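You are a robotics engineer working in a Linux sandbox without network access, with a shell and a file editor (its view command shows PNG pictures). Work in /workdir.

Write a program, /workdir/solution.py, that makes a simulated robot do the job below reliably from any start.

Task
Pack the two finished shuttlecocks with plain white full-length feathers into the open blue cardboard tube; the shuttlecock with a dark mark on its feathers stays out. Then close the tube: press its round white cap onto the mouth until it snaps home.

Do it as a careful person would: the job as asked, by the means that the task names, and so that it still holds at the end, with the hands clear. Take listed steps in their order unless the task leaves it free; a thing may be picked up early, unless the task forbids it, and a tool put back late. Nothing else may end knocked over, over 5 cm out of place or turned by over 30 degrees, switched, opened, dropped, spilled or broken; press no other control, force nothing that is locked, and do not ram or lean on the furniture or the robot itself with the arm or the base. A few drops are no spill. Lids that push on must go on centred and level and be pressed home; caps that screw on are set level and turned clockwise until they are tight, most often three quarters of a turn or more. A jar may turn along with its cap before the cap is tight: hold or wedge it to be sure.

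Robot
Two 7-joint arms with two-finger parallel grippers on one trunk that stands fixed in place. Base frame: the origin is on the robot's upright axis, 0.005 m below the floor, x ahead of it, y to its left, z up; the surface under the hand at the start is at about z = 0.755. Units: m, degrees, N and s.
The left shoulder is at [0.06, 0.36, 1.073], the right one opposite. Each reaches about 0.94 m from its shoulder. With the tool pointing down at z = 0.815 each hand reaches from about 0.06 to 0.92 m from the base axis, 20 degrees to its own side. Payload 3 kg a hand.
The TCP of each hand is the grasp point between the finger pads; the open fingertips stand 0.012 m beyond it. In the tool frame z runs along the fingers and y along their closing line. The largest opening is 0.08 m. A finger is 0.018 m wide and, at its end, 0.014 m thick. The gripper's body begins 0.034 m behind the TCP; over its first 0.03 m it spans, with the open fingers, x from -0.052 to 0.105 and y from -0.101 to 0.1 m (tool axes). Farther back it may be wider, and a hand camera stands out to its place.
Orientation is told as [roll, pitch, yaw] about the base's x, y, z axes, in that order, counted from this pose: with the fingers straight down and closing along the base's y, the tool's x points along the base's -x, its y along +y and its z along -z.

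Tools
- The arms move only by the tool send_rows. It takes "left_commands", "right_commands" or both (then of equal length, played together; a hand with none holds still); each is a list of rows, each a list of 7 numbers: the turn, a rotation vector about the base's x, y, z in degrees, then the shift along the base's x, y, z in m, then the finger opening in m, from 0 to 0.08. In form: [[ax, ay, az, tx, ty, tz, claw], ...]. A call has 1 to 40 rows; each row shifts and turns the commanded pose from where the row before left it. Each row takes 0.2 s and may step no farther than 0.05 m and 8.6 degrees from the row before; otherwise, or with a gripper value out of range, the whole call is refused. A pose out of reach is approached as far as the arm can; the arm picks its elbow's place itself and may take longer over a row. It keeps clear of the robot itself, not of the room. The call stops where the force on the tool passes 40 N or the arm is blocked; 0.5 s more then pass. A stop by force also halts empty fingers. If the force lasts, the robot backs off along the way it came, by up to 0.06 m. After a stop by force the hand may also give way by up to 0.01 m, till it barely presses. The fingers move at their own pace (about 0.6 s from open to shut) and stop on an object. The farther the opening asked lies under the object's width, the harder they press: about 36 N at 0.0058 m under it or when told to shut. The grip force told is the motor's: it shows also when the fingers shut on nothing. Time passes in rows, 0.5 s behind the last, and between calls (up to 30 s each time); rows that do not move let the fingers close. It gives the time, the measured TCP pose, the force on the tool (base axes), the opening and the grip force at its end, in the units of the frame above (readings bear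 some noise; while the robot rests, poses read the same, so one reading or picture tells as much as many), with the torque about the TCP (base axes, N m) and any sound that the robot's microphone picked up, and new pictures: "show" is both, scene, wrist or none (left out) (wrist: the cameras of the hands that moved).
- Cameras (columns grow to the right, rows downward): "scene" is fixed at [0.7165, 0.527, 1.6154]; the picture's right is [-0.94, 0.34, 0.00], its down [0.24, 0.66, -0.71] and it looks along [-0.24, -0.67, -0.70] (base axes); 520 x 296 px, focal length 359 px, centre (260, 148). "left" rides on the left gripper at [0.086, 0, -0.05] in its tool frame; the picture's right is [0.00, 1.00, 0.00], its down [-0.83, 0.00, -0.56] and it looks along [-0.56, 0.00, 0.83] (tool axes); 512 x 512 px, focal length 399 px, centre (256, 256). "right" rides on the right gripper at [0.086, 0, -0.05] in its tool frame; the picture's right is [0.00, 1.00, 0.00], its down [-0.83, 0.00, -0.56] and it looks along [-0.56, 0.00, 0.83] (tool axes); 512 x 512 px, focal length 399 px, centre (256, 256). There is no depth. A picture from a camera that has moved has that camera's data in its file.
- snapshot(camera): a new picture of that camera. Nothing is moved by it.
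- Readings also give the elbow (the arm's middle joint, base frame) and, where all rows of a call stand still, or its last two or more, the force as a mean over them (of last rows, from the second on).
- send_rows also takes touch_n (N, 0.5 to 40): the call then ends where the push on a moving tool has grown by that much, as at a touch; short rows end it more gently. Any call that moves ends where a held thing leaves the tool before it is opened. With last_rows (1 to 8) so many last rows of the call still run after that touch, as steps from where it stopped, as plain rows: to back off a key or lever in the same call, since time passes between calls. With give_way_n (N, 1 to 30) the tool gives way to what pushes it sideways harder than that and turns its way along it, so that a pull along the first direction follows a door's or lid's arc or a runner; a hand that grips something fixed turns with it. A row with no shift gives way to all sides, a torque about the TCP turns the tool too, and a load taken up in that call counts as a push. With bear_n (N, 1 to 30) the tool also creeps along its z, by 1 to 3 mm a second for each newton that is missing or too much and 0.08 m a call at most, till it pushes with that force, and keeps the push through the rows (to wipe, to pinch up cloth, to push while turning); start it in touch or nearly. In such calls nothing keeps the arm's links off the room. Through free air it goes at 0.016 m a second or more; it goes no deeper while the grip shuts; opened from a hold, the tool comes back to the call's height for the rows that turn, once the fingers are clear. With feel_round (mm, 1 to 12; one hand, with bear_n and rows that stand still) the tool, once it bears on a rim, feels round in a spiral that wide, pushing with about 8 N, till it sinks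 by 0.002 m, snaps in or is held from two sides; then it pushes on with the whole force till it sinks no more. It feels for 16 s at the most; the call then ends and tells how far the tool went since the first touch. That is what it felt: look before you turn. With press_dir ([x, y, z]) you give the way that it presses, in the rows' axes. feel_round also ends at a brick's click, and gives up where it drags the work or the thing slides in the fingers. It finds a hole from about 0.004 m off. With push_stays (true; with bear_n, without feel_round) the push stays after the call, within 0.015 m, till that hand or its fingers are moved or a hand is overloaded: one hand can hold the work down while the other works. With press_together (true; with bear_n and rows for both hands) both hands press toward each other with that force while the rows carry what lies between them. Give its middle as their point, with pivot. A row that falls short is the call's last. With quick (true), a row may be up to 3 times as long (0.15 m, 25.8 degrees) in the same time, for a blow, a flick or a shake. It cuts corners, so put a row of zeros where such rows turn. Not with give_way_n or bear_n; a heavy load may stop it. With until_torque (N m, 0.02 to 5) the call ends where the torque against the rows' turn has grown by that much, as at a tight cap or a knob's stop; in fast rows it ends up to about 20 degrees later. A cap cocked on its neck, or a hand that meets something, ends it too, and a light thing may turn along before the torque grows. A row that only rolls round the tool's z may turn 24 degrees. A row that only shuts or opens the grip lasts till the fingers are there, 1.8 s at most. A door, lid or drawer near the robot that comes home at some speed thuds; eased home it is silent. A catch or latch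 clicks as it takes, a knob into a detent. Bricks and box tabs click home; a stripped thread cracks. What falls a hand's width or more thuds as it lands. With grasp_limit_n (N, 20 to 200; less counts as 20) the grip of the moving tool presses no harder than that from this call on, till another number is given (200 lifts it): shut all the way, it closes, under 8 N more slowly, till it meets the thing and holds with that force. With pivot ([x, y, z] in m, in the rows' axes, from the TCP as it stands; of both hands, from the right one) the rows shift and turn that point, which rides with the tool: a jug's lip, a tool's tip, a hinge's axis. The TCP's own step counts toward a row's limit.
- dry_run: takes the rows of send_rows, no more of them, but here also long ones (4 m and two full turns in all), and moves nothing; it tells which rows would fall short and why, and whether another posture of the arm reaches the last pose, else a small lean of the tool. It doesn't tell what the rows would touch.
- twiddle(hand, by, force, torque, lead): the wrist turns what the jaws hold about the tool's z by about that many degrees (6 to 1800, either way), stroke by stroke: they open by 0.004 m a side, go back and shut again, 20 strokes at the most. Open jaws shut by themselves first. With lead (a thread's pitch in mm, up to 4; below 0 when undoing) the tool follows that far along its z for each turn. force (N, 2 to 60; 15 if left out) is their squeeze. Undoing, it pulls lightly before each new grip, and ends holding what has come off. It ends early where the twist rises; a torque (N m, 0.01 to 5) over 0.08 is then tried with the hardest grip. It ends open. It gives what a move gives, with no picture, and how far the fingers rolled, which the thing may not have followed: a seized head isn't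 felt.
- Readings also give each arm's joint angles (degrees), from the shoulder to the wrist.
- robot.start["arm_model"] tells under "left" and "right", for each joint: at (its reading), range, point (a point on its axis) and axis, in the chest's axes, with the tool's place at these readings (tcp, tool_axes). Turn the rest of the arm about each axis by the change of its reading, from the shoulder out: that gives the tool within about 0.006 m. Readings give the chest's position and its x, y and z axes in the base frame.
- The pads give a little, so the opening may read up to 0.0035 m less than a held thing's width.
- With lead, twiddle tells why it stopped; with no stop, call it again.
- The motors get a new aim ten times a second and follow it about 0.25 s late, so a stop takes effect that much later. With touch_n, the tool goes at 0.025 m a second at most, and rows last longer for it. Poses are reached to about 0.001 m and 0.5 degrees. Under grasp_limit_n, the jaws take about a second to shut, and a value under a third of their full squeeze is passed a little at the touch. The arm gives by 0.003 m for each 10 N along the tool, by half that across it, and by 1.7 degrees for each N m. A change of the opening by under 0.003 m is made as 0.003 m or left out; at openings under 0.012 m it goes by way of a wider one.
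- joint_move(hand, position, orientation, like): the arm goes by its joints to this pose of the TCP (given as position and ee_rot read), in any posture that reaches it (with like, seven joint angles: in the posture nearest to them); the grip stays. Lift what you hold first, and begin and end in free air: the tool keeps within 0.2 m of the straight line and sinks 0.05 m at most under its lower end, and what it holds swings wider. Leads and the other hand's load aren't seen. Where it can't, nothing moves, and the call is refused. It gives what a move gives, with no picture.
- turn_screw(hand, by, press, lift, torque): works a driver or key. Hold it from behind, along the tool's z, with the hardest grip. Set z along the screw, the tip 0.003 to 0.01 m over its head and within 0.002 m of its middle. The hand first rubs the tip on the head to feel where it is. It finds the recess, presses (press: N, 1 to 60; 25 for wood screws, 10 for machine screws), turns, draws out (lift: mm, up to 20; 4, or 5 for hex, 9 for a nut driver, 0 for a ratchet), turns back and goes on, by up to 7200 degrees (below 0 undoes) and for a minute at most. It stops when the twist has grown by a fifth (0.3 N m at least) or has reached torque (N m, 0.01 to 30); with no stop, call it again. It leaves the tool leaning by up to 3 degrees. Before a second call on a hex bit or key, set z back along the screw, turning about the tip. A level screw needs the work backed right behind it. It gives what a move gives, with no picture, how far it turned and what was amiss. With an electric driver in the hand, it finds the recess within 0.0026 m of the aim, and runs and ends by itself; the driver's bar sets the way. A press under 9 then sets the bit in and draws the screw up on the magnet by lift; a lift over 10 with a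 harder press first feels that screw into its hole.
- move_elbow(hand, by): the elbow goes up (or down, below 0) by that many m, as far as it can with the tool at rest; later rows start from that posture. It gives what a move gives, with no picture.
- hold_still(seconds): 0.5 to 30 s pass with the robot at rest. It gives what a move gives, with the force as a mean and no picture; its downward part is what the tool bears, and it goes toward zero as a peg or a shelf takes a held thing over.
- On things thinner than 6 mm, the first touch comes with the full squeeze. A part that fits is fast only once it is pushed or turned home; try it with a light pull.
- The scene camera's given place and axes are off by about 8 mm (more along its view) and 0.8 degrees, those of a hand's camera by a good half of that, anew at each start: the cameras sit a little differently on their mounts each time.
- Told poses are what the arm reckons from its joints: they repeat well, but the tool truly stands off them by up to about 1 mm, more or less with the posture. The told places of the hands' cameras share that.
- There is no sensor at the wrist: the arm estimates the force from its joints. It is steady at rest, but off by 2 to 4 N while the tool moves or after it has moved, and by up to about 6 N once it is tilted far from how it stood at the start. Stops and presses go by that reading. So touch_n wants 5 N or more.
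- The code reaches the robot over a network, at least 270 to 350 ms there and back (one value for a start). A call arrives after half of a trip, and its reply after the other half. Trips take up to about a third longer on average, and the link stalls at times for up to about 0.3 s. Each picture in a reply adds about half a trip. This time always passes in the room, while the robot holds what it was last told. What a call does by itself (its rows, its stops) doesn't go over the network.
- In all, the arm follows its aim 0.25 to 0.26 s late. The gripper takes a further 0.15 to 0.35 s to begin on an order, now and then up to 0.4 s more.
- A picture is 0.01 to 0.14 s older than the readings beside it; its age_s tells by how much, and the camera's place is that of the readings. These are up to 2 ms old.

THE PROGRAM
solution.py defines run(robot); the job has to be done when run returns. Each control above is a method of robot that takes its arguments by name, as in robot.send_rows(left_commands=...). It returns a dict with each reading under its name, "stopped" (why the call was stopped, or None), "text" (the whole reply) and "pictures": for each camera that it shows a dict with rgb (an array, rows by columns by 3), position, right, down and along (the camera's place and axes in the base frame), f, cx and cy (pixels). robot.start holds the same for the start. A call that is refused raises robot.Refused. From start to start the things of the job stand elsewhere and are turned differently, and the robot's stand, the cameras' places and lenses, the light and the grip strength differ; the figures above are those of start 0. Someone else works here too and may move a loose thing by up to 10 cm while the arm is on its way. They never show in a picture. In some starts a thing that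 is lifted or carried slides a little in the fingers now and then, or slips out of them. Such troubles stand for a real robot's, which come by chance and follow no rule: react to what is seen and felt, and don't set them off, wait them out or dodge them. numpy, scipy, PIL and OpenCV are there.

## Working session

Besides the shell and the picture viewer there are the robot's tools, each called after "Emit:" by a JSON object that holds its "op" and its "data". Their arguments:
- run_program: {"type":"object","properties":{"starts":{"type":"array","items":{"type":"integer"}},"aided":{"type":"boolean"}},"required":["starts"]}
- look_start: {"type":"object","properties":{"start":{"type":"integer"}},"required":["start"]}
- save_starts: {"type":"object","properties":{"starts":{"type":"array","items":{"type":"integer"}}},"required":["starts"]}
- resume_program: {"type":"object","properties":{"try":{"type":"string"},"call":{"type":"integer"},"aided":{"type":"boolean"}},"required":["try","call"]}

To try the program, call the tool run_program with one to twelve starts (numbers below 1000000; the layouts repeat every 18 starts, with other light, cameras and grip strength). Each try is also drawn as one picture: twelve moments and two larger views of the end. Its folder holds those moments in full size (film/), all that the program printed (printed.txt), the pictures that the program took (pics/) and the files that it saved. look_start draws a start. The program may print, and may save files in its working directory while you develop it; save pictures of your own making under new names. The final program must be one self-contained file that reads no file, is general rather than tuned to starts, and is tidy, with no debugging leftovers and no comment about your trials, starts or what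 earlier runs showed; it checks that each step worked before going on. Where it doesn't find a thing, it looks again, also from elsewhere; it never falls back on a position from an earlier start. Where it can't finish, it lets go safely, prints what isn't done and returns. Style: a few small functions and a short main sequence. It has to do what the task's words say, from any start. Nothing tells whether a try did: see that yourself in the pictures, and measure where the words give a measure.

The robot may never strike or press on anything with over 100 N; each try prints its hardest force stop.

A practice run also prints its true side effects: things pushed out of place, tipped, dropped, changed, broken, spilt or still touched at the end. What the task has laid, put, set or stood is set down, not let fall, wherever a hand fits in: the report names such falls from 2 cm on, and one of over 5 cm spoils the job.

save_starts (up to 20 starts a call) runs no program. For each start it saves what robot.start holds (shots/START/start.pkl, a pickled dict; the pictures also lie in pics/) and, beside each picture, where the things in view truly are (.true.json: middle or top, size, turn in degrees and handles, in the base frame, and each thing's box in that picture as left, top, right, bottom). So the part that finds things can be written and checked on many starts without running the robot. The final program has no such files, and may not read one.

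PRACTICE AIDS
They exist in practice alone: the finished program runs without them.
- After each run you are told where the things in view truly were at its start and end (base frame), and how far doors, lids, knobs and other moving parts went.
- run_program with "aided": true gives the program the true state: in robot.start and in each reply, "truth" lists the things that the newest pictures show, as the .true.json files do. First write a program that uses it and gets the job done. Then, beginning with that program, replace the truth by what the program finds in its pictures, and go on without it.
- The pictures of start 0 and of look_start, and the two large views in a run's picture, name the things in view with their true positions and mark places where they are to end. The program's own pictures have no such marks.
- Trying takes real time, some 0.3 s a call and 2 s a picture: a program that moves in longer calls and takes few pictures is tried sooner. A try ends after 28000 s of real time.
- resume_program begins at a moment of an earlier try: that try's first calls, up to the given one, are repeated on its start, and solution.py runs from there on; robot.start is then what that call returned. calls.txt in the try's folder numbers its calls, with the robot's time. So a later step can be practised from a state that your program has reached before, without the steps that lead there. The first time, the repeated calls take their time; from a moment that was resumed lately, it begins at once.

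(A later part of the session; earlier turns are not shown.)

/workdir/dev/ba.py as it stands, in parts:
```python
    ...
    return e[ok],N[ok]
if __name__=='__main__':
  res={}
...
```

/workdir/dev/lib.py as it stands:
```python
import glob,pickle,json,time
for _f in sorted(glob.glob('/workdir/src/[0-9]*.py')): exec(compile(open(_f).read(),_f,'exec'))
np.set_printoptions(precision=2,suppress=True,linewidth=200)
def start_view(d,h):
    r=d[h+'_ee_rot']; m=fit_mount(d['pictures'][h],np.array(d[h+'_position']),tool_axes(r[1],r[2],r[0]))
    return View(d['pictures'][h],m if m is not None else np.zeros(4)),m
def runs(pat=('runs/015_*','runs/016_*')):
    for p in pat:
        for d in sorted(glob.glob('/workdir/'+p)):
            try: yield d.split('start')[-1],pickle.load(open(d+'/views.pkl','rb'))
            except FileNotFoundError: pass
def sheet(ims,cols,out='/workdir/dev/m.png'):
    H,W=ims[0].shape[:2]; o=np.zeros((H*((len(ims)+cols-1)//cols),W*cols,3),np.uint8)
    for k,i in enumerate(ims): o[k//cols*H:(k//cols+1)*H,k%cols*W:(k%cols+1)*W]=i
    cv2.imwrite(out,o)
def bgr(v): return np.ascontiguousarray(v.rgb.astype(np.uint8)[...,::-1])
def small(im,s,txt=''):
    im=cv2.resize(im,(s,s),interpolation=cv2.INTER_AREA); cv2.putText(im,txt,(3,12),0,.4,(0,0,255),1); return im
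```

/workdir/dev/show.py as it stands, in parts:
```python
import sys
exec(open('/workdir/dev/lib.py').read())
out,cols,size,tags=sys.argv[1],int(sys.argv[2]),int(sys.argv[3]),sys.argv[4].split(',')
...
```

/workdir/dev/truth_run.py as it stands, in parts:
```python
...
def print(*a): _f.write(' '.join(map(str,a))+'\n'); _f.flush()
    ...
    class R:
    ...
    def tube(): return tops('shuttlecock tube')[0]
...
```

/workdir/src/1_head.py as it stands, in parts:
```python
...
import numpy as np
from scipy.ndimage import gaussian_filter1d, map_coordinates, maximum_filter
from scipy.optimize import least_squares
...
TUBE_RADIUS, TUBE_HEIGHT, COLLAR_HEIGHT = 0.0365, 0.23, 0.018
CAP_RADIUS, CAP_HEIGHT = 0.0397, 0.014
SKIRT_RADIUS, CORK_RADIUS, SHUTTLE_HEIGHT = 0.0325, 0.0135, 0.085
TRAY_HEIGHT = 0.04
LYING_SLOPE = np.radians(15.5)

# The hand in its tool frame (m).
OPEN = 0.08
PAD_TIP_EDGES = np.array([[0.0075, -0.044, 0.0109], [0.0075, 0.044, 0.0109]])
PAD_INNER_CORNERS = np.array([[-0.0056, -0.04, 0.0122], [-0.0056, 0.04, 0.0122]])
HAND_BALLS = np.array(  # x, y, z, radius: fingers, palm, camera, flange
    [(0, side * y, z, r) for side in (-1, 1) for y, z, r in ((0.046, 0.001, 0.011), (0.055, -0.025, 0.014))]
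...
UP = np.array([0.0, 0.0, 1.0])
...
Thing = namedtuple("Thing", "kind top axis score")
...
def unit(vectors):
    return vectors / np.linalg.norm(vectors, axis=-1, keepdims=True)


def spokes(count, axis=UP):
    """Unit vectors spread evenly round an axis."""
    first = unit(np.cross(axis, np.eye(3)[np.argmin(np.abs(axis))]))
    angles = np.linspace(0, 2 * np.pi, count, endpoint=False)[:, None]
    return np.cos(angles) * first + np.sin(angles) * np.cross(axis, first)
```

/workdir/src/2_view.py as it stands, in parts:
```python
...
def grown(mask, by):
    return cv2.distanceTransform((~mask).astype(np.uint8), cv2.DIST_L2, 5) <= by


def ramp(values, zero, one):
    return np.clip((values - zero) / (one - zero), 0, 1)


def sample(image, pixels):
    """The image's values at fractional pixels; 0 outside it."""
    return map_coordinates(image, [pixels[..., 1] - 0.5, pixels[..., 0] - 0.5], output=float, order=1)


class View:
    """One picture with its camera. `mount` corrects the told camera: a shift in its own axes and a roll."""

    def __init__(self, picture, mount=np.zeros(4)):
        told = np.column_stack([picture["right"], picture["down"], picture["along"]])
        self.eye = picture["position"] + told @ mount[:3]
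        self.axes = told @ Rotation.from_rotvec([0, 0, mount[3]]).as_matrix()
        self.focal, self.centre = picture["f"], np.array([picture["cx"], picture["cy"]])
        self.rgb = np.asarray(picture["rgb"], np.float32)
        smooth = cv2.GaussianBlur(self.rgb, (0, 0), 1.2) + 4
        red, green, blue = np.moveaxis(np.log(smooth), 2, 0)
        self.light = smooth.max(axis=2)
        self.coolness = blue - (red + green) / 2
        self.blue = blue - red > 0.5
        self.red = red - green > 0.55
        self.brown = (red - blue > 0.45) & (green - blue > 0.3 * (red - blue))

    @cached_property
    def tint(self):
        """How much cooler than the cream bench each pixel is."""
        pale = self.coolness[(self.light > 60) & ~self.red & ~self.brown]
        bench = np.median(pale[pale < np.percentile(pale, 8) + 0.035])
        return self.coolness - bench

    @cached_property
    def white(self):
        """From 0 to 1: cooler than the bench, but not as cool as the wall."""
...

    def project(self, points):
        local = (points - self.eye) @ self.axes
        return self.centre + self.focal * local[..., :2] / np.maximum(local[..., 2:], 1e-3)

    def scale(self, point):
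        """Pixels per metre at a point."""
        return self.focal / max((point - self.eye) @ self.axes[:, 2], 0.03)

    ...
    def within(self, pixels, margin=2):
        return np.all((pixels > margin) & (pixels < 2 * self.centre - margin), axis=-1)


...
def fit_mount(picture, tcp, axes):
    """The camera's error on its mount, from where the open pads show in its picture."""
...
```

View /workdir/dev/m.png

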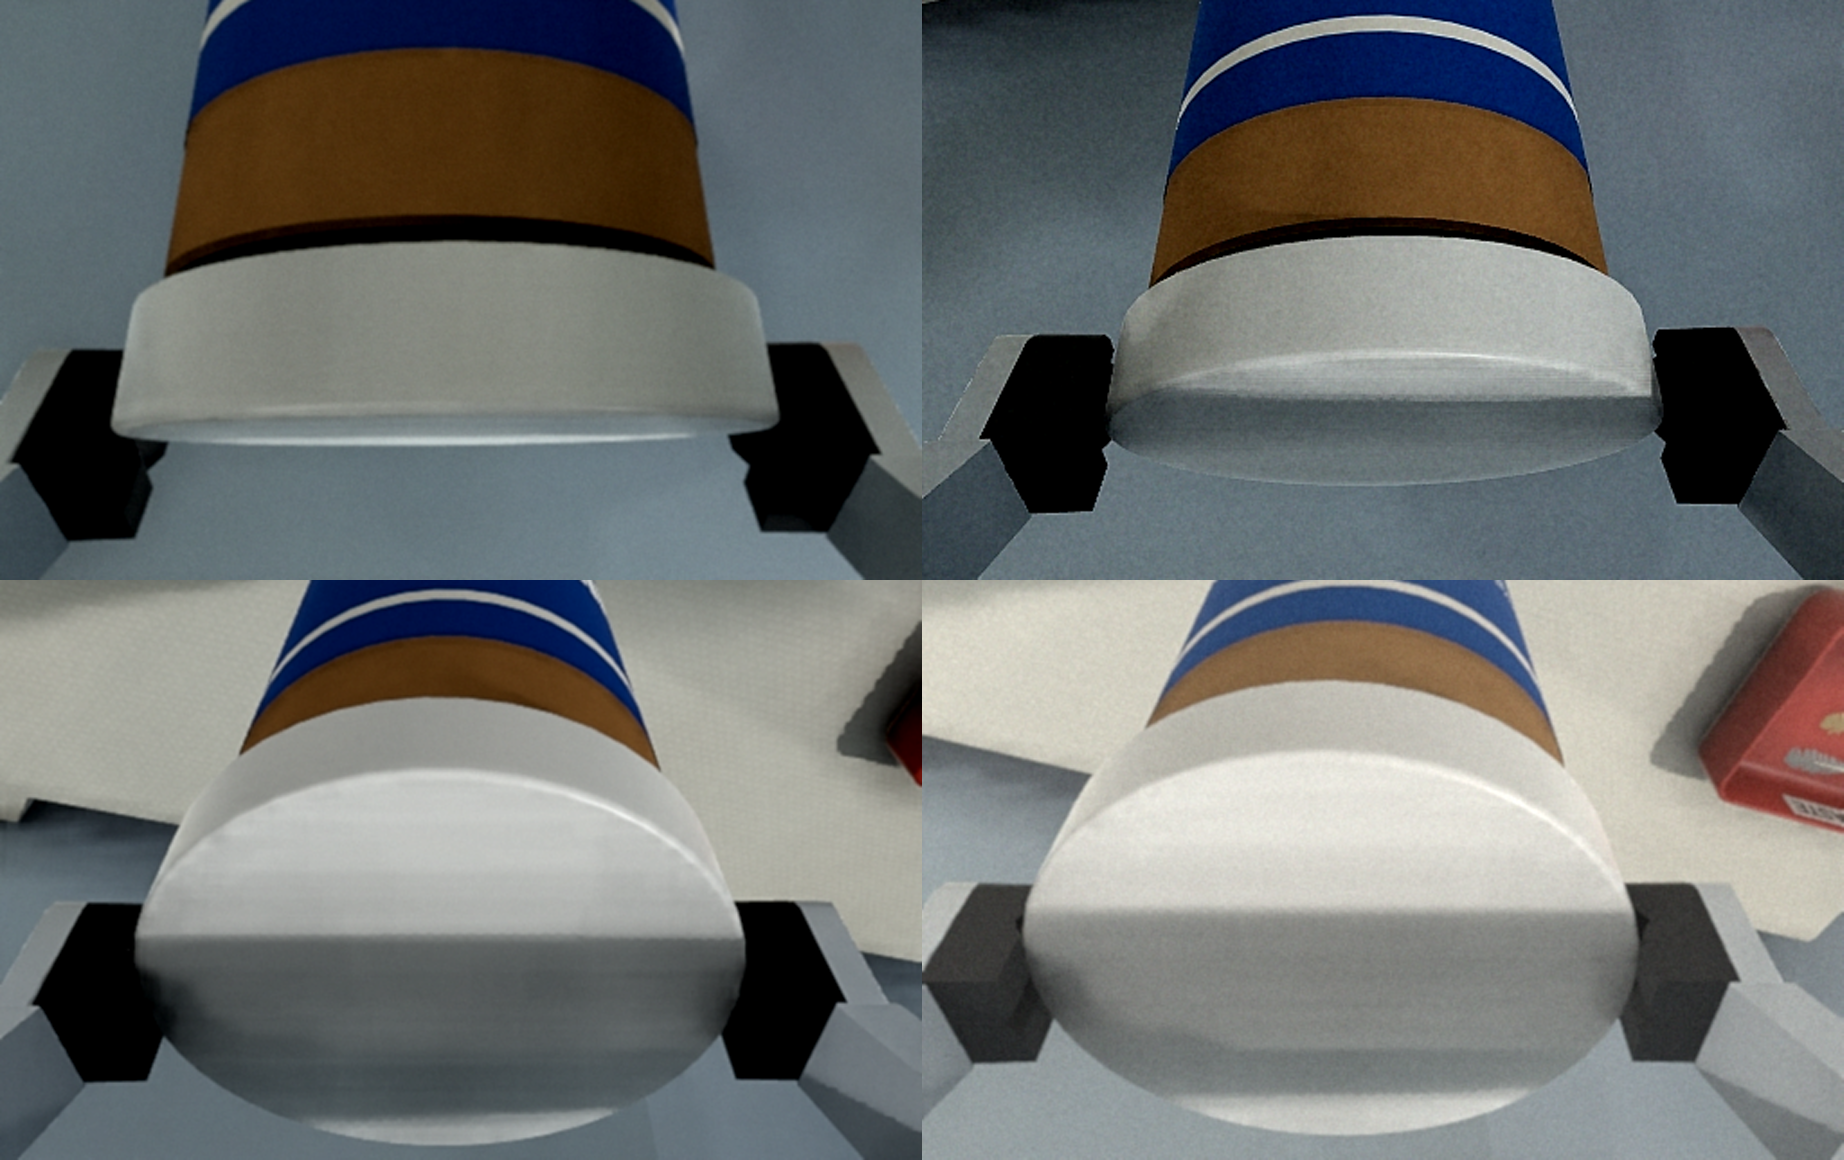

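```bash
cd /workdir && mkdir -p old && cp src/* old/ && python3 - <<'EOF'
import re
h=open('src/1_head.py').read()
h=h.replace('''TRAY_HEIGHT = 0.04
''','''TRAY_HEIGHT = 0.04
''').replace('''LYING_SLOPE = np.radians(15.5)
''','''LYING_SLOPE = np.radians(15.5)

# Shapes as stacks of circles: (depth under the top, radius).
COLLAR_SHAPE = [(0, TUBE_RADIUS), (COLLAR_HEIGHT, TUBE_RADIUS)]
LABEL_SHAPE = [(COLLAR_HEIGHT, 0.0368), (0.224, 0.0368)]
CAP_SHAPE = [(0, CAP_RADIUS - 0.001), (0.001, CAP_RADIUS), (CAP_HEIGHT, CAP_RADIUS)]
''').replace("from scipy.ndimage import gaussian_filter1d,","from scipy.ndimage import gaussian_filter, gaussian_filter1d,")
open('src/1_head.py','w').write(h)
v=open('src/2_view.py').read()
a=v.index('    @cached_property\n    def tint'); b=v.index('    def project')
v=v[:a].rstrip('\n')+'''
        self.tint = blue - (red + green) / 2 - cast
        self.white = ramp(self.tint, 0.025, 0.05) * ramp(self.tint, 0.135, 0.12) * (self.light > 50)

'''+v[b:]
v=v.replace("        self.coolness = blue - (red + green) / 2\n","").replace("def __init__(self, picture, mount=np.zeros(4)):","def __init__(self, picture, mount=np.zeros(4), cast=0.0):")
open('src/2_view.py','w').write(v)
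EOF
cat > src/3_tube.py <<'EOF'
# ---------------------------------------------------------------- outlines of round things

def circles(thing, shape, count):
    return np.array([thing.top - depth * thing.axis + radius * spokes(count, thing.axis) for depth, radius in shape])


def covered(view, thing, shape):
    """Mask of the pixels that a thing covers."""
    hull = cv2.convexHull(view.project(circles(thing, shape, 36)).reshape(-1, 2).astype(np.int32))
    return cv2.fillConvexPoly(np.zeros(view.light.shape, np.uint8), hull, 1) > 0


def outline(view, thing, shape):
    """Points spread along a thing's silhouette, and its outward normals in the picture."""
    points = circles(thing, shape, 120).reshape(-1, 3)
    order = cv2.convexHull(view.project(points).astype(np.float32), returnPoints=False)[:, 0]
    hull = points[np.append(order, order[0])]
    run = np.append(0, np.cumsum(np.linalg.norm(np.diff(hull, axis=0), axis=1)))
    points = np.column_stack([np.interp(np.arange(160) / 160 * run[-1], run, values) for values in hull.T])
    tangents = view.project(np.roll(points, -1, 0)) - view.project(np.roll(points, 1, 0))
    return points, unit(tangents[:, ::-1] * [1, -1])


def find_edges(view, thing, shape, colour, reach):
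    """The sharpest changes of colour near a silhouette; with a colour mask, only where that colour ends."""
    points, normals = outline(view, thing, shape)
    reach = max(2.0, reach * view.scale(thing.top))
    steps = np.arange(-reach - 4, reach + 4.1, 0.25)
    lines = view.project(points)[:, None] + normals[:, None] * steps[:, None]
    slopes = np.array([gaussian_filter(sample(view.rgb[..., k], lines), (1, 3), order=(0, 1)) for k in range(3)])
    change = (np.linalg.norm(slopes, axis=0) / 2 + np.abs(slopes[2] - slopes[0])) * (np.abs(steps) <= reach)
    if colour is not None:
        leaving = -15 * gaussian_filter1d(sample(colour, lines), 6, order=1)
        change *= (np.abs(steps - steps[leaving.argmax(axis=1), None]) <= 3) & (leaving.max(axis=1)[:, None] > 0.6)
    edges = lines[np.arange(len(lines)), change.argmax(axis=1)]
    return points, normals, edges, (change.max(axis=1) > 0.5) & view.within(edges, 5)


def fit_outline(view, thing, parts, reaches, hidden=None):
    """Refine a thing's place and lean; its score is the share of its first part's outline that is borne out."""
    upright = thing.axis
    for reach in reaches:
        found = [find_edges(view, thing, shape, colour, reach) for shape, colour in parts]
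        points, normals, edges, clear = map(np.concatenate, zip(*found))
        if hidden is not None:
            clear &= sample(hidden, edges) + sample(hidden, view.project(points)) == 0
        if clear.sum() < 30:
            return thing._replace(score=0.0)
        slack = max(0.5, 0.1 * reach * view.scale(thing.top))

        def misfit(change):
            turn = np.append(change[3:], 0)
            moved = view.project(points + change[:3] + np.cross(turn, points - thing.top))
            lean = thing.axis + np.cross(turn, thing.axis) - upright
            return np.concatenate([np.arcsinh(np.sum((moved - edges) * normals, axis=1) / slack) * clear, 20 * lean])

        fit = least_squares(misfit, np.zeros(5), x_scale=[0.001] * 3 + [0.02] * 2, max_nfev=25)
        axis = unit(thing.axis + np.cross(np.append(fit.x[3:], 0), thing.axis))
        thing = Thing(thing.kind, thing.top + fit.x[:3], axis, np.mean(clear[:160] & (np.abs(fit.fun[:160]) < 1.3)))
    return thing


def fit_tube(view, mouth, hidden=None):
    parts = [(COLLAR_SHAPE, view.brown), (LABEL_SHAPE, view.blue)]
    return fit_outline(view, Thing("tube", mouth, UP, 0.0), parts, (0.012, 0.004, 0.0015, 0.0007), hidden)


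def fit_cap(view, cap, shifts=(0,)):
    """The best fit of the cap's outline from several first guesses."""
    fits = [fit_outline(view, cap._replace(top=cap.top + shift), [(CAP_SHAPE, None)], (0.003, 0.002, 0.001, 0.0005))
            for shift in shifts]
    return max(fits, key=lambda fit: fit.score)


EOF
cat >> dev/lib.py <<'EOF'
ALL=('runs/015_*','runs/016_*','runs/017_*')
def prep(L):
    ms={'left':[],'right':[]}; cast={}
    for o in L:
        if o['tag']=='survey' and o['side'] not in cast:
            v=View(o['pic']); x,y=np.meshgrid(np.arange(.5,.7,.005),np.arange(-.2,.2,.005)); px=v.project(np.stack([x,y,x*0+.75],-1)); px=px[v.within(px)]
            cast[o['side']]=np.median(sample(v.tint,px))
    for o in L:
        if o['claw']==OPEN:
            m=fit_mount(o['pic'],o['tcp'],o['axes'])
            if m is not None: ms[o['side']].append(m)
        o['mount']=np.median(ms[o['side']] or [np.zeros(4)],axis=0); o['cast']=cast.get(o['side'],0); o['nm']=len(ms[o['side']])
    return L
def V(o): return View(o['pic'],o['mount'],o['cast'])
def tops(o,n): return [np.array([*t['centre'][:2],t['centre'][2]+{'shuttlecock':.0425,'shuttlecock tube':.115,'tube cap':.007}[n]]) for t in o['truth'] if t['name']==n]
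def dots(im,px,c=(0,0,255)):
    for p in px: cv2.circle(im,tuple(np.round((p-.5)*16).astype(int).tolist()),14,c,-1,cv2.LINE_AA,4)
EOF
cat > dev/c.py <<'EOF'
from lib import *
ims=[]
for s,L in runs(ALL):
    prep(L); out=[]
    for o in L:
        if o['tag'] in('caphover','captouch','end'):
            v=V(o); t0=time.time(); y=o['axes'][:,1]; f=np.cross(y,UP)
            C,T=tops(o,'tube cap')[0],tops(o,'shuttlecock tube')[0]
            cap=fit_cap(v,Thing('cap',C,UP,0)); tube=fit_tube(v,T,grown(covered(v,cap,CAP_SHAPE),5))
            d=cap.top-CAP_HEIGHT*cap.axis-tube.top; h=d@tube.axis; d=d-h*tube.axis; l=np.degrees(cap.axis-tube.axis)
            print(s,o['tag'][-5:],np.array([d@f,d@y,h])*1e3,'truth',np.array([(C-T)@f,(C-T)@y,C[2]-T[2]-.014]).round(4)*1e3,'lean',np.array([l@f,l@y]).round(1),'sc',np.array([cap.score,tube.score]),((tube.top-T)*1e3).round(1),np.degrees(tube.axis[:2]).round(1))
            if o['tag']=='caphover' and not out:
                out=[1]; im=bgr(v); dots(im,v.project(outline(v,cap,CAP_SHAPE)[0])); dots(im,v.project(outline(v,tube,COLLAR_SHAPE)[0]),(0,255,0)); ims.append(small(im,270,s))
print(time.time()-t0)
sheet(ims,7)
EOF
python3 dev/c.py > dev/out.txt; grep " end " dev/out.txt; tail -1 dev/out.txt
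```

```text
1 end [-0.88  0.02 -9.34] truth [  0.  -0. -11.] lean [-0.2  0. ] sc [1.   0.23] [ 0.8  0.9 -1. ] [0.2 0.1]
13 end [ -6.79  -4.16 -10.53] truth [  0.   0. -11.] lean [-1.1 -1.2] sc [0.99 0.  ] [ 8.3  3.5 -0.7] [0.7 1.1]
5 end [ -1.07   0.34 -33.76] truth [  0.   0. -10.] lean [-0.7 -0. ] sc [0.96 0.  ] [ 1.5 -1.2 23. ] [0.5 0.2]
9 end [ -1.27   0.02 -97.62] truth [  0.  -0. -11.] lean [-0.3  0.1] sc [1. 0.] [ 1.4 -1.7 85.9] [ 0.6 -0.4]
0 end [-10.1   -4.61 -27.72] truth [  0.   0. -11.] lean [-3.  -1.5] sc [0.96 0.  ] [10.5  7.5 16.6] [2.1 1.7]
10 end [  0.23   0.38 -80.72] truth [  0.   0. -11.] lean [0.5 0.4] sc [1. 0.] [-0.4 -0.9 70.7] [-0.4 -0.2]
11 end [ -0.6    0.14 -34.02] truth [  0.  -0. -11.] lean [-0. -0.] sc [1. 0.] [ 0.4 -0.3 23.6] [0.1 0.1]
12 end [ -2.74  -0.95 -32.68] truth [  0.   0. -11.] lean [-0.9 -0.3] sc [0.94 0.  ] [ 3.3  2.2 22.6] [0.2 0.2]
14 end [ -1.31   0.45 -84.86] truth [  0.  -0. -11.] lean [-0.5  0.2] sc [0.93 0.  ] [ 3.1  0.1 73.4] [0.6 0.1]
15 end [ -2.27  -0.81 -33.  ] truth [  0.  -0. -11.] lean [-0.6 -0.3] sc [0.97 0.  ] [ 2.2  1.4 22.2] [0.5 0.3]
16 end [ -0.37  -0.03 -11.21] truth [  0.   0. -11.] lean [3.  0.9] sc [1.   0.17] [-0.4  0.1  1.2] [-2.8  0.3]
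2 end [ -0.89  -0.13 -32.35] truth [  0.   0. -11.] lean [-0.5  0. ] sc [1. 0.] [ 0.9  0.3 21.8] [ 0.2 -0.1]
3 end [ -0.35   0.63 -27.54] truth [  0.  -0. -11.] lean [-0.2  0.3] sc [0.9 0. ] [ 0.5 -0.4 16.9] [-0.2 -0.3]
4 end [ -0.89   0.15 -85.49] truth [  0.   0. -11.] lean [-0.6  0.1] sc [0.92 0.  ] [ 0.7  0.3 74.5] [ 0.5 -0.2]
6 end [ -2.63  -0.79 -36.16] truth [  0.   0. -11.] lean [-0.6 -0.3] sc [0.97 0.  ] [ 2.4  0.6 25.6] [0.9 0.3]
8 end [ -2.83  -0.78 -28.48] truth [  0.   0. -11.] lean [-0.3 -0.3] sc [0.99 0.  ] [ 2.1 -0.1 17.4] [ 1.3 -0.2]
101 end [ -0.61   0.08 -31.53] truth [  0.  -0. -11.] lean [ 0.1 -0. ] sc [0.99 0.  ] [ 0.3 -0.  20.7] [0.  0.1]
102 end [ -2.54  -0.39 -28.78] truth [  0.   0. -11.] lean [-1.  -0.2] sc [0.89 0.  ] [ 2.3  1.4 18.1] [0.3 0.1]
103 end [  0.29  -0.29 -12.78] truth [  0.   0. -11.] lean [ 0.3 -0.2] sc [0.99 0.  ] [-0.7  0.6  1.4] [-0.4  0.3]
104 end [ -0.43   0.25 -30.92] truth [  0.   0. -10.] lean [-0.2  0.2] sc [0.92 0.  ] [ 0.3 -0.2 20.9] [-0.3 -0.2]
105 end [ -2.32  -0.69 -32.66] truth [  0.   0. -11.] lean [-0.8 -0.4] sc [0.98 0.  ] [ 1.4  1.8 22.5] [0.6 0.5]
106 end [-1.55 -0.29 -8.61] truth [  0.  -0. -10.] lean [1.8 0.7] sc [1.   0.12] [ 0.8 -0.5 -1.5] [-1.9 -0.1]
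107 end [ -0.51   0.06 -85.61] truth [  0.   0. -11.] lean [-0.5 -0.1] sc [0.94 0.  ] [ 0.5  1.4 74.5] [ 0.7 -0. ]
108 end [ -3.82  -1.91 -29.77] truth [  0.   0. -11.] lean [-1.1 -0.7] sc [1. 0.] [ 3.1  3.1 19.1] [1.  0.7]
109 end [-0.96  0.03 -9.05] truth [  0.  -0. -11.] lean [-0.3 -0.1] sc [1.  0.2] [ 0.7  0.5 -2.5] [0.5 0.2]
110 end [ -1.7   -0.43 -30.03] truth [  0.   0. -10.] lean [-0.6  0.1] sc [1. 0.] [ 2.  -0.6 20. ] [-0.3  0.1]
111 end [ -0.6    0.55 -26.55] truth [  0.   0. -11.] lean [-0.3  0.1] sc [0.88 0.  ] [ 0.7 -0.  15.7] [-0.3 -0.4]
112 end [ -1.87   0.71 -84.81] truth [  0.   0. -10.] lean [-1.1  0.4] sc [0.9 0. ] [ 3.4  0.4 74.9] [ 0.4 -0.2]
0.1028594970703125
```

```bash
cd /workdir && grep -v " end " dev/out.txt | tr -s ' ' | sed 's/truth/T/;s/lean/L/'
```

```text
1 hover [-0.65 0.73 4.26] T [-0.5 1.3 4. ] L [-0.3 0.2] sc [0.91 0.4 ] [-0.1 0.6 -0.2] [-0.2 0. ]
1 touch [-0.6 0.62 -0.11] T [0.4 0.7 0. ] L [-0.4 0.8] sc [0.99 0.38] [ 0.5 0.2 -0.3] [-0.1 -0.1]
1 hover [-0.56 0.54 0.23] T [-0.5 1.3 0. ] L [-0.1 0.2] sc [0.99 0.37] [-0. 0.6 -0.3] [-0.2 -0. ]
1 touch [-0.22 0.21 -9.41] T [ 0.4 0.9 -10. ] L [0. 0.1] sc [0.98 0.33] [-0. 0.7 -0.2] [-0.2 0. ]
13 hover [0.12 0.75 1.47] T [-1.1 0.9 2. ] L [ 1.9 -0.1] sc [0.74 0.31] [-1.2 0.4 0.8] [-1.5 0.3]
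13 touch [ 0.22 0.71 -1.87] T [-1. -0.2 -1. ] L [1.2 0.7] sc [0.76 0.29] [-0.9 -0.4 1.1] [-1.5 0.1]
13 hover [1.43 0.62 1.42] T [-0.1 1. 2. ] L [1.3 0.1] sc [0.72 0.31] [-0.9 0.5 0.7] [-1.5 0.3]
13 touch [ 1.03 0.06 -11.27] T [ 0. 0. -10.] L [2. 0.1] sc [0.76 0.19] [-0.8 0.7 1. ] [-1.5 0.3]
5 hover [0.76 0.06 1.67] T [0. 0.1 3. ] L [ 1.5 -0.1] sc [0.76 0.31] [-0. -1. 0.9] [-0.7 0.5]
5 touch [ 0.4 -0.45 -10.07] T [ 1. 0. -9.] L [ 1.2 -0.2] sc [0.76 0.16] [ 0.6 -0.7 0.3] [-0.6 0.5]
9 hover [0.63 0.29 4.29] T [0. 0. 4.] L [ 0.6 -0.2] sc [0.99 0.4 ] [-0.9 -0.5 -1.6] [ 0.2 -0.2]
9 touch [ 0.99 0.45 -0.49] T [ 0.9 0.3 -1. ] L [2.5 0.4] sc [0.99 0.37] [-0.8 -0.7 -1.5] [-0.1 -0.2]
9 hover [-0.76 -0.05 2.29] T [-0.9 -0.3 2. ] L [ 2.1 -0.4] sc [1. 0.38] [-0.9 -0.4 -1.2] [ 0.1 -0.1]
9 touch [-0.51 -0.16 -4.74] T [ 0. 0.1 -6. ] L [-8.7 -1.4] sc [0.99 0.29] [ 0.9 -0.6 -1.4] [ 0.6 -0.2]
9 hover [ 0.1 -0.08 2.7 ] T [-0.9 -0.5 2. ] L [-7.8 -0.5] sc [0.99 0.34] [-0.5 -0.7 -1.1] [ 0.2 -0.2]
9 touch [-0.08 -0.07 -8.68] T [-0.9 -0.4 -9. ] L [-1.1 0.1] sc [0.99 0.31] [-1.2 -0.6 -1.4] [ 0.1 -0.2]
0 hover [1.02 0.74 2.9 ] T [0.1 1. 4. ] L [ 1.3 -0. ] sc [0.79 0.31] [-0.7 0.3 1.3] [-1.5 -0.1]
0 touch [ 1.04 0.86 -1.84] T [ 0. -0.1 -1. ] L [1.9 0.8] sc [0.81 0.29] [-0.7 -0.8 1.2] [-1.5 -0.3]
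0 hover [ 0.41 0.39 -0.46] T [0. 0. 1.] L [2. 0.1] sc [0.81 0.29] [-0.9 0.1 1.3] [-1.5 -0.2]
0 touch [ 0.72 0.43 -2.92] T [-1. 0. -2.] L [-2. 0.6] sc [0.74 0.26] [-0.8 -0.6 1.3] [-1.4 -0.3]
0 hover [ 1.5 -0.2 -0.64] T [ 0. -0. 1.] L [-1. -0.] sc [0.76 0.29] [-1.3 0.5 1.3] [-1.5 -0.1]
0 touch [ 1.16 0.01 -11.07] T [ 0.1 1. -10. ] L [1.6 0. ] sc [0.79 0.18] [-1.4 0.7 1.3] [-1.5 -0.1]
10 hover [ 1.35 -0.86 1.7 ] T [ 0.2 -0.9 3. ] L [1.6 0.1] sc [0.98 0.28] [-0.4 -0.1 1.5] [-0.9 0.1]
10 touch [ 1.62 -0.98 -1.43] T [ 1.2 -0.6 -1. ] L [ 1.8 -0.4] sc [0.99 0.27] [-0.2 0.4 1.6] [-0.8 0.2]
10 hover [ 0.56 -0.24 0.18] T [ 0. -0. 2.] L [2.1 0.4] sc [0.99 0.27] [-0.7 -0. 2.3] [-1. 0.2]
10 touch [ 0.87 -0.62 -11.32] T [ 0. 0. -10.] L [1.4 0.1] sc [0.97 0.12] [-0.3 0.5 1.9] [-1. 0.4]
11 hover [ 0.33 -0.84 3.22] T [ 0. -0. 3.] L [0.9 0.1] sc [1. 0.36] [-0.3 0.2 0.3] [-0.4 0.3]
11 touch [ 0.39 -0.93 -0.1 ] T [ 0.2 -0.9 0. ] L [ 0.5 -0.3] sc [0.99 0.34] [ 0. -0. 0.5] [-0.3 0.4]
11 hover [ 0.12 -0.11 0.19] T [ 0. -0.1 0. ] L [0.6 0.3] sc [0.98 0.34] [-0.2 0.3 0.6] [-0.4 0.2]
11 touch [ 0.52 0.25 -9.7 ] T [ 0.8 1.2 -10. ] L [0.5 0.1] sc [0.99 0.24] [0. 0.5 0.2] [-0.4 0.3]
12 hover [ 1.22 -0.38 1.63] T [ 0. -0. 3.] L [1.7 0.5] sc [0.74 0.34] [-1.1 0.1 1.6] [-1.6 -0.8]
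12 touch [ 0.28 -0.37 -9.95] T [ 0. 0. -10.] L [1.3 0.4] sc [0.74 0.19] [-0.9 -0. 0.8] [-1.4 -0.8]
14 hover [-0.36 0.51 2.94] T [-0.9 0.3 3. ] L [0.7 0.2] sc [0.74 0.29] [ 0. -0.5 -0.2] [-0.5 -0.2]
14 touch [ 0.2 -0.03 -10.25] T [ 0. 0. -10.] L [1.1 0.5] sc [0.72 0.12] [-0.3 -0.1 -0.1] [-0.7 -0.3]
15 hover [ 1.81 -0.44 2.94] T [ 0.9 -0.4 3. ] L [-3.8 0.3] sc [0.98 0.33] [-0.9 0.2 0.1] [-0.6 -0.7]
15 touch [ 1.98 -0.39 -0.61] T [ 0.9 -0.3 0. ] L [1.5 0.3] sc [0.98 0.34] [-0.7 -0.2 0.2] [-1. -1.]
15 hover [ 0.66 -0.21 1.24] T [ 0. -0.1 2. ] L [1.6 0.8] sc [0.99 0.31] [-1.1 0.2 0.5] [-0.9 -1. ]
15 touch [ 0.7 -0.31 -10.43] T [ 0. -0. -10.] L [1.2 0.4] sc [0.99 0.19] [-0.9 0.2 0.3] [-0.8 -0.8]
16 hover [0.54 0.41 3.85] T [-0.3 1. 4. ] L [0.4 0.1] sc [0.94 0.41] [-0.7 0.4 0.4] [0. 0.2]
16 touch [ 0.43 0.08 -9.56] T [ 0.9 0.4 -10. ] L [0.3 0. ] sc [0.95 0.33] [0.2 0.1 0.6] [0.1 0.2]
2 hover [ 1.16 -0.75 1.75] T [ 0.2 -1. 3. ] L [ 1.6 -0.2] sc [0.97 0.31] [-0.9 0.6 1.8] [-1.1 0.1]
2 touch [ 0.97 -0.75 -1.55] T [ 1.1 -0.7 0. ] L [ 1.5 -0.8] sc [0.97 0.29] [-0.4 0.8 1.3] [-1. 0.2]
2 hover [-0.35 0.12 0.53] T [-1. -0.3 2. ] L [1.8 0. ] sc [0.97 0.28] [-0.8 0.4 1.7] [-1.1 0.2]
2 touch [ -0.79 0.11 -26.78] T [-1. -0.2 -6. ] L [-8.5 0. ] sc [0.78 0. ] [ 0.5 0.1 21.5] [ 0.2 -0.1]
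2 hover [0.45 0.56 0.41] T [-1.1 0.8 2. ] L [-4.2 -0.2] sc [0.81 0.26] [-1.5 0.2 1.6] [-1.1 0.1]
2 touch [ 0.27 0.41 -9.64] T [ 0. -0. -10.] L [ 0.7 -0. ] sc [0.97 0.16] [-0.8 0.3 0.2] [-0.5 -0. ]
3 hover [ 0.67 -0.42 1.32] T [-1.2 -0.8 3. ] L [1.3 0.1] sc [0.96 0.29] [-1.4 -0.5 1.5] [-1.3 -0.2]
3 touch [ 0.93 -0.21 -10.76] T [ 0. -0. -10.] L [ 1.4 -0.1] sc [0.96 0.16] [-1.2 -0.3 0.9] [-1.3 -0.2]
4 hover [0.45 0.26 3.71] T [ 0. -0.1 4. ] L [1.1 0.5] sc [0.78 0.33] [-1.3 -0.2 0.2] [-0.3 -0.3]
4 touch [-0.2 0.2 -8.89] T [ 0. -0. -10.] L [0.4 0.2] sc [0.79 0.18] [-0.7 0.4 -1.2] [ 0.1 -0.1]
6 hover [-0.58 -0.56 3.42] T [0. 0. 3.] L [ 0.6 -0. ] sc [0.99 0.34] [ 0. -0.4 -0.3] [ 0. -0.2]
6 touch [-0.46 -0.07 -9.01] T [ 0. 0. -9.] L [ 0.2 -0.1] sc [0.99 0.23] [-0. -0.3 -0.5] [ 0.1 -0.2]
8 hover [ 0.22 -0.56 2.68] T [0. 0.1 3. ] L [2. 0.1] sc [0.85 0.36] [-0.8 0.1 0.2] [-0.5 0. ]
8 touch [ 0.92 0.08 -10.7 ] T [ 0. 0. -10.] L [1.5 0.2] sc [0.82 0.24] [-1. 0.1 0.6] [-0.7 0. ]
101 hover [0.3 0.18 3.02] T [-0.2 0.9 3. ] L [0.4 0.1] sc [0.96 0.36] [-0.2 0.6 -0.4] [-0.3 0.2]
101 touch [ 1. 0.03 -10.38] T [ 1. 0.2 -10. ] L [ 1. -0.1] sc [0.97 0.27] [-0.5 0.6 0.4] [-0.9 0.4]
102 hover [ 0.51 -0.97 2.02] T [-0.2 -1. 3. ] L [1.2 0. ] sc [0.98 0.29] [-1.1 0.9 1. ] [-1.2 -0.5]
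102 touch [ 0.55 -0.85 -1.05] T [ 0.8 -1.1 -1. ] L [ 1.3 -0.8] sc [0.97 0.28] [-0.4 1.2 0.7] [-1.1 -0.2]
102 hover [-0.75 0.27 0.38] T [-1. 0.2 1. ] L [ 1.8 -0.2] sc [0.94 0.26] [-0.8 0.8 0.6] [-1.2 -0.4]
102 touch [-0.37 0.44 -1.36] T [-1. 0.1 -1. ] L [-0.1 0.5] sc [0.95 0.25] [-0.3 0.7 0.9] [-0.9 -0.6]
102 hover [ 0.43 -0.14 0.88] T [ 0. -0. 2.] L [0.6 0.1] sc [0.94 0.28] [-0.8 1. 0.9] [-1.3 -0.4]
102 touch [ 0.53 0.14 -9.82] T [ 1. -0.2 -10. ] L [1.1 0. ] sc [0.95 0.15] [0.1 0.2 0.1] [-1.1 -0.5]
103 hover [0.84 0.02 2.78] T [0. 0.1 4. ] L [1.6 0.2] sc [0.75 0.31] [-1.5 0.6 0.7] [-1. 0.2]
103 touch [ 0.62 -0.4 -10.16] T [ 0. 0. -10.] L [ 1. -0.1] sc [0.75 0.18] [-0.8 0.6 -0.3] [-0.4 0.3]
104 hover [ 0.51 -1.02 0.95] T [-0.3 -0.8 3. ] L [ 1.1 -0.4] sc [0.6 0.31] [-0.9 -0.9 1.9] [-1.3 -0.7]
104 touch [ 0.54 -0.96 -1.77] T [-0.3 -0.8 0. ] L [ 0.7 -0.9] sc [0.59 0.31] [-1.1 -1.2 1.8] [-1.3 -0.5]
104 hover [0.73 0.47 1.68] T [0. 0. 3.] L [ 0.6 -0.3] sc [0.61 0.33] [-0.6 -0.8 2. ] [-1.2 -0.7]
104 touch [ 0.8 0.44 -10.61] T [ 0. 0. -9.] L [ 0.9 -0.1] sc [0.6 0.21] [-0.3 -1. 1.5] [-1.1 -0.6]
105 hover [ 0.58 -0.46 1.74] T [0. 0.1 2. ] L [ 1.9 -0.1] sc [0.97 0.33] [-0.6 0.3 1.1] [-1. -0.5]
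105 touch [ 0.77 -0.1 -10.74] T [ 0. 0. -10.] L [ 1.5 -0.1] sc [0.98 0.21] [-0.6 0.2 1.3] [-1. -0.4]
106 hover [0.91 0.36 2.17] T [0. 0.1 3. ] L [1.9 0.5] sc [0.95 0.29] [-0.9 -0.3 1.1] [-2.1 0.1]
106 touch [ 0.66 0.37 -10.86] T [ 0. 0. -9.] L [2.6 0.6] sc [0.97 0.22] [-1.4 0.1 1.8] [-2.4 0.1]
107 hover [0.58 0.06 3.35] T [0. 0. 3.] L [0.7 0. ] sc [0.97 0.3 ] [-0.4 1. -0.1] [ 0. -0.1]
107 touch [ 0.09 0.15 -7.86] T [ 1. -0.1 -9. ] L [ 0.5 -0. ] sc [0.97 0.19] [ 0.1 1.1 -0.9] [ 0.3 -0.1]
108 hover [1.38 0.07 1.87] T [ 1. -0.2 3. ] L [0.9 0.2] sc [0.59 0.31] [-0.7 -0.1 0.9] [-0.9 -0.4]
108 touch [ 0.73 0.14 -6.45] T [ 1. -0.2 -5. ] L [10.1 0.9] sc [0.64 0.33] [-1.5 0.1 0.7] [-1.1 -0.3]
108 hover [ 0.33 0.26 -0.46] T [-1. 0.1 1. ] L [5.1 0.3] sc [0.6 0.33] [-2. -0.2 1.2] [-1.2 -0.4]
108 touch [ 0.84 0.26 -10.92] T [ 0. 0. -10.] L [ 1.4 -0. ] sc [0.6 0.21] [-0.9 0. 1.3] [-1. -0.3]
109 hover [ 0.15 -0.62 3.58] T [-0.4 -0.8 3. ] L [-0.1 -0.1] sc [0.98 0.41] [ 0.1 -0.1 -1. ] [-0. -0.]
109 touch [-0.51 0.05 -4.29] T [ 0. 0. -5.] L [ 3.6 -0.1] sc [1. 0.36] [ 0. -0. -1.] [ 0. -0.]
109 hover [-0.68 -0.43 6.14] T [-0.4 -0.9 5. ] L [3.6 0.3] sc [0.99 0.44] [ 0.2 -0.1 -1.2] [ 0.1 -0. ]
109 touch [-0.27 -0.7 1.01] T [ 0.9 -0.4 0. ] L [ 2.4 -0.2] sc [0.99 0.39] [ 0.4 1.1 -1. ] [0.1 0.3]
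109 hover [-1.02 -0.12 3.54] T [-0.9 0.3 3. ] L [3.1 0.3] sc [0.99 0.41] [-0.2 0.1 -1.3] [-0. -0.]
109 touch [-1.04 -0.33 -0.34] T [-0.9 0.4 -1. ] L [-1.2 -0.4] sc [0.99 0.38] [ 0.1 1. -0.9] [0. 0.2]
109 hover [ 0.18 -0.65 3.98] T [-0.4 -1. 3. ] L [-0.6 0.2] sc [0.99 0.42] [-0.1 0.1 -1.1] [-0. -0.]
109 touch [ 0.06 -0.58 0.31] T [0. 0. 0.] L [ 0.2 -0.1] sc [0.98 0.39] [-0.3 0.3 -1.3] [-0.1 0. ]
109 hover [-0.19 -0.29 3.74] T [ 0. -0. 3.] L [ 0.1 -0. ] sc [0.98 0.41] [ 0. 0.1 -1. ] [ 0. -0.]
109 touch [ 0.15 -0.22 -9.46] T [ 0. -0. -10.] L [ 0.3 -0. ] sc [0.99 0.33] [-0.1 0. -0.9] [-0.1 -0. ]
110 hover [0.93 0.01 1.52] T [0. 0. 3.] L [0.3 0.3] sc [0.79 0.32] [-0.8 -0.7 1.7] [-1.9 -0. ]
110 touch [ 1.05 -0.21 -10.82] T [ 1. 0.2 -9. ] L [1.4 0.2] sc [0.8 0.18] [-1. -0.5 1.6] [-1.8 0. ]
111 hover [ 0.14 -0.4 1.74] T [-0.3 -0.9 3. ] L [1.6 0. ] sc [0.84 0.32] [-0.9 -0.3 1.4] [-1.4 -0.5]
111 touch [ 0.73 0.23 -10.52] T [ 0. 0. -9.] L [ 1.6 -0.2] sc [0.82 0.18] [-1.3 -0.4 0.9] [-1.7 -0.4]
112 hover [ 0.39 -0.02 1.3 ] T [-1. 0.2 3. ] L [ 0.9 -0.1] sc [0.79 0.32] [-0.8 0.2 1.8] [-1.2 -0.2]
112 touch [-0.38 0.19 -8.65] T [ 0. -0. -9.] L [ 0.3 -0. ] sc [0.78 0.17] [ 0.3 0.6 -0.2] [-0.5 -0.1]
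0.1028594970703125
```

View /workdir/dev/m.png

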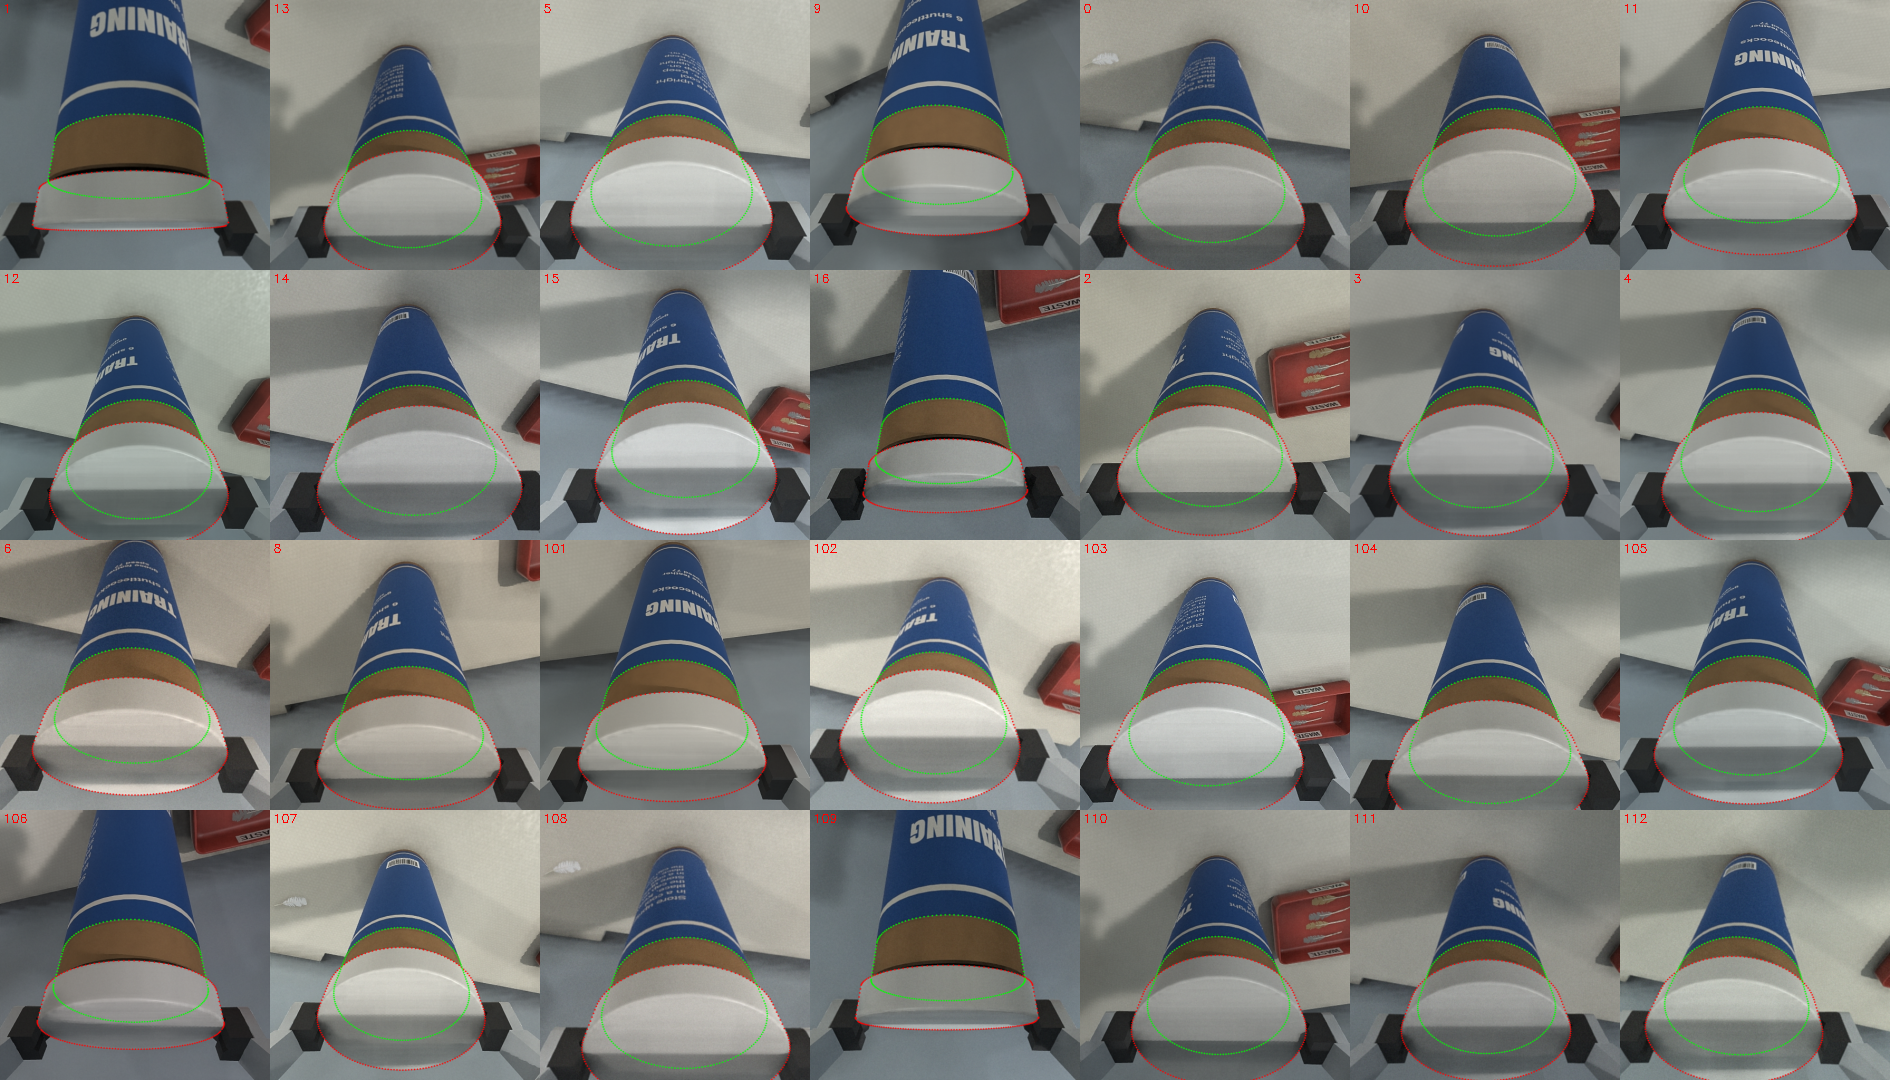

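```bash
cd /workdir && cat > dev/c.py <<'EOF'
exec(open('/workdir/dev/lib.py').read())
D=[]
for s,L in runs(ALL):
    prep(L)
    D+=[[o for o in L if o['tag']==t][0] for t in ('caphover','after')]
# joint fit of shapes on fixed edge points
def edges_for(o):
    v=V(o); T=tops(o,'shuttlecock tube')[0]; hid=None; cap=None
    if o['tag']=='caphover':
        cap=fit_cap(v,Thing('cap',tops(o,'tube cap')[0],UP,0)); hid=grown(covered(v,cap,CAP_SHAPE),5)
    return v,cap,fit_tube(v,T,hid),hid
def ev():
    E=[];R=[];A=[]
    for o in D:
        v,cap,tube,hid=edges_for(o); y=o['axes'][:,1]; f=np.cross(y,UP); T=tops(o,'shuttlecock tube')[0]
        r=[]
        for th,sh,col in ((tube,COLLAR_SHAPE,v.brown),(tube,LABEL_SHAPE,v.blue),(cap,CAP_SHAPE,None)):
            if th is None: r+=[np.nan]*2; continue
            p,n,e,c=find_edges(v,th,sh,col,.0007)
            if hid is not None and th is tube: c&=sample(hid,e)==0
            x=np.sum((v.project(p)-e)*n,1)[c]; r+=[np.minimum(abs(x),1).mean(),np.clip(x,-1,1).mean()]
        R.append(r)
        if cap:
            C=tops(o,'tube cap')[0]; d=cap.top-CAP_HEIGHT*cap.axis-tube.top; h=d@tube.axis; d=d-h*tube.axis; l=np.degrees(cap.axis-tube.axis)
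            E.append([1e3*(d-C+T)@f,1e3*(d-C+T)@y,1e3*(h-(C[2]-T[2]-.014)),np.clip(l@f,-2,2),np.degrees(tube.axis@f)])
        else: A.append([1e3*(tube.top-T)@f,1e3*(tube.top-T)[2],np.degrees(tube.axis@f)])
    print('  res',np.nanmean(R,0).round(3).tolist(),'E',np.mean(E,0),np.std(E,0),'A',np.mean(A,0),np.std(A,0))
if __name__=='__main__':
    for dep in (.206,.21,.212,.214,.218):
        LABEL_SHAPE=[(COLLAR_HEIGHT,.0368),(dep,.0368)]; print(dep); ev()
EOF
time python3 dev/c.py
```

```text
0.206
  res [0.257, -0.08, 0.374, 0.138, 0.207, 0.005] E [ 0.2  -0.11  0.28  0.47 -0.34] [0.44 0.36 0.48 0.67 0.45] A [-0.21 -0.52 -0.4 ] [0.43 0.51 0.33]
0.21
  res [0.238, -0.059, 0.444, 0.083, 0.207, 0.005] E [ 0.41 -0.11 -0.09  0.64 -0.52] [0.42 0.36 0.48 0.7  0.46] A [-0.23 -0.54 -0.5 ] [0.43 0.52 0.35]
0.212
  res [0.231, -0.047, 0.479, 0.068, 0.207, 0.005] E [ 0.48 -0.11 -0.22  0.71 -0.59] [0.44 0.36 0.51 0.72 0.47] A [-0.23 -0.55 -0.53] [0.42 0.51 0.32]
0.214
  res [0.228, -0.044, 0.504, 0.05, 0.207, 0.005] E [ 0.55 -0.11 -0.35  0.78 -0.67] [0.45 0.37 0.54 0.74 0.49] A [-0.23 -0.57 -0.57] [0.42 0.51 0.34]
0.218
  res [0.231, -0.037, 0.534, 0.031, 0.207, 0.005] E [ 0.63 -0.11 -0.5   0.87 -0.77] [0.46 0.36 0.61 0.77 0.54] A [-0.24 -0.59 -0.64] [0.42 0.52 0.36]
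real	0m33.526s
user	0m33.369s
sys	0m0.309s
```

```bash
cd /workdir && cat > dev/d.py <<'EOF'
__name__='x'; exec(open('/workdir/dev/c.py').read())
for dep in (.19,.196,.2,.203):
  for r in (.0368,):
    LABEL_SHAPE=[(COLLAR_HEIGHT,r),(dep,r)]; print(dep,r); ev()
ims=[]
for s,L in runs(('runs/016_start15','runs/015_start1','runs/016_start10')):
    prep(L)
    for o in L:
        if (s,o['tag']) in (('15','capnear'),('1','near'),('15','after')):
            v=V(o); T=tops(o,'shuttlecock tube')[0]; im=bgr(v)
            for c in circles(Thing('',T,UP,0),[(d,.0368) for d in (.2,.21,.22,.23)],40): dots(im,v.project(c[(c-c.mean(0))@(v.eye-T)>0]))
            ims.append(im)
sheet(ims[::2],3)
EOF
time python3 dev/d.py
```

```text
0.19 0.0368
  res [0.343, -0.136, 0.494, 0.167, 0.207, 0.005] E [-0.59 -0.13  1.61 -0.1   0.25] [0.73 0.37 1.04 0.7  0.56] A [-0.2  -0.49 -0.31] [0.43 0.5  0.55]
0.196 0.0368
  res [0.326, -0.129, 0.425, 0.185, 0.207, 0.005] E [-0.42 -0.12  1.35  0.05  0.1 ] [0.62 0.37 0.84 0.67 0.51] A [-0.2  -0.47 -0.25] [0.43 0.5  0.42]
0.2 0.0368
  res [0.301, -0.116, 0.354, 0.188, 0.207, 0.005] E [-0.2  -0.12  0.97  0.2  -0.06] [0.52 0.37 0.64 0.65 0.47] A [-0.2  -0.48 -0.28] [0.43 0.5  0.33]
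0.203 0.0368
  res [0.281, -0.099, 0.345, 0.17, 0.207, 0.005] E [-0.   -0.12  0.63  0.33 -0.2 ] [0.47 0.36 0.55 0.66 0.46] A [-0.2  -0.5  -0.35] [0.43 0.51 0.35]
real	0m28.561s
user	0m28.430s
sys	0m0.381s
```

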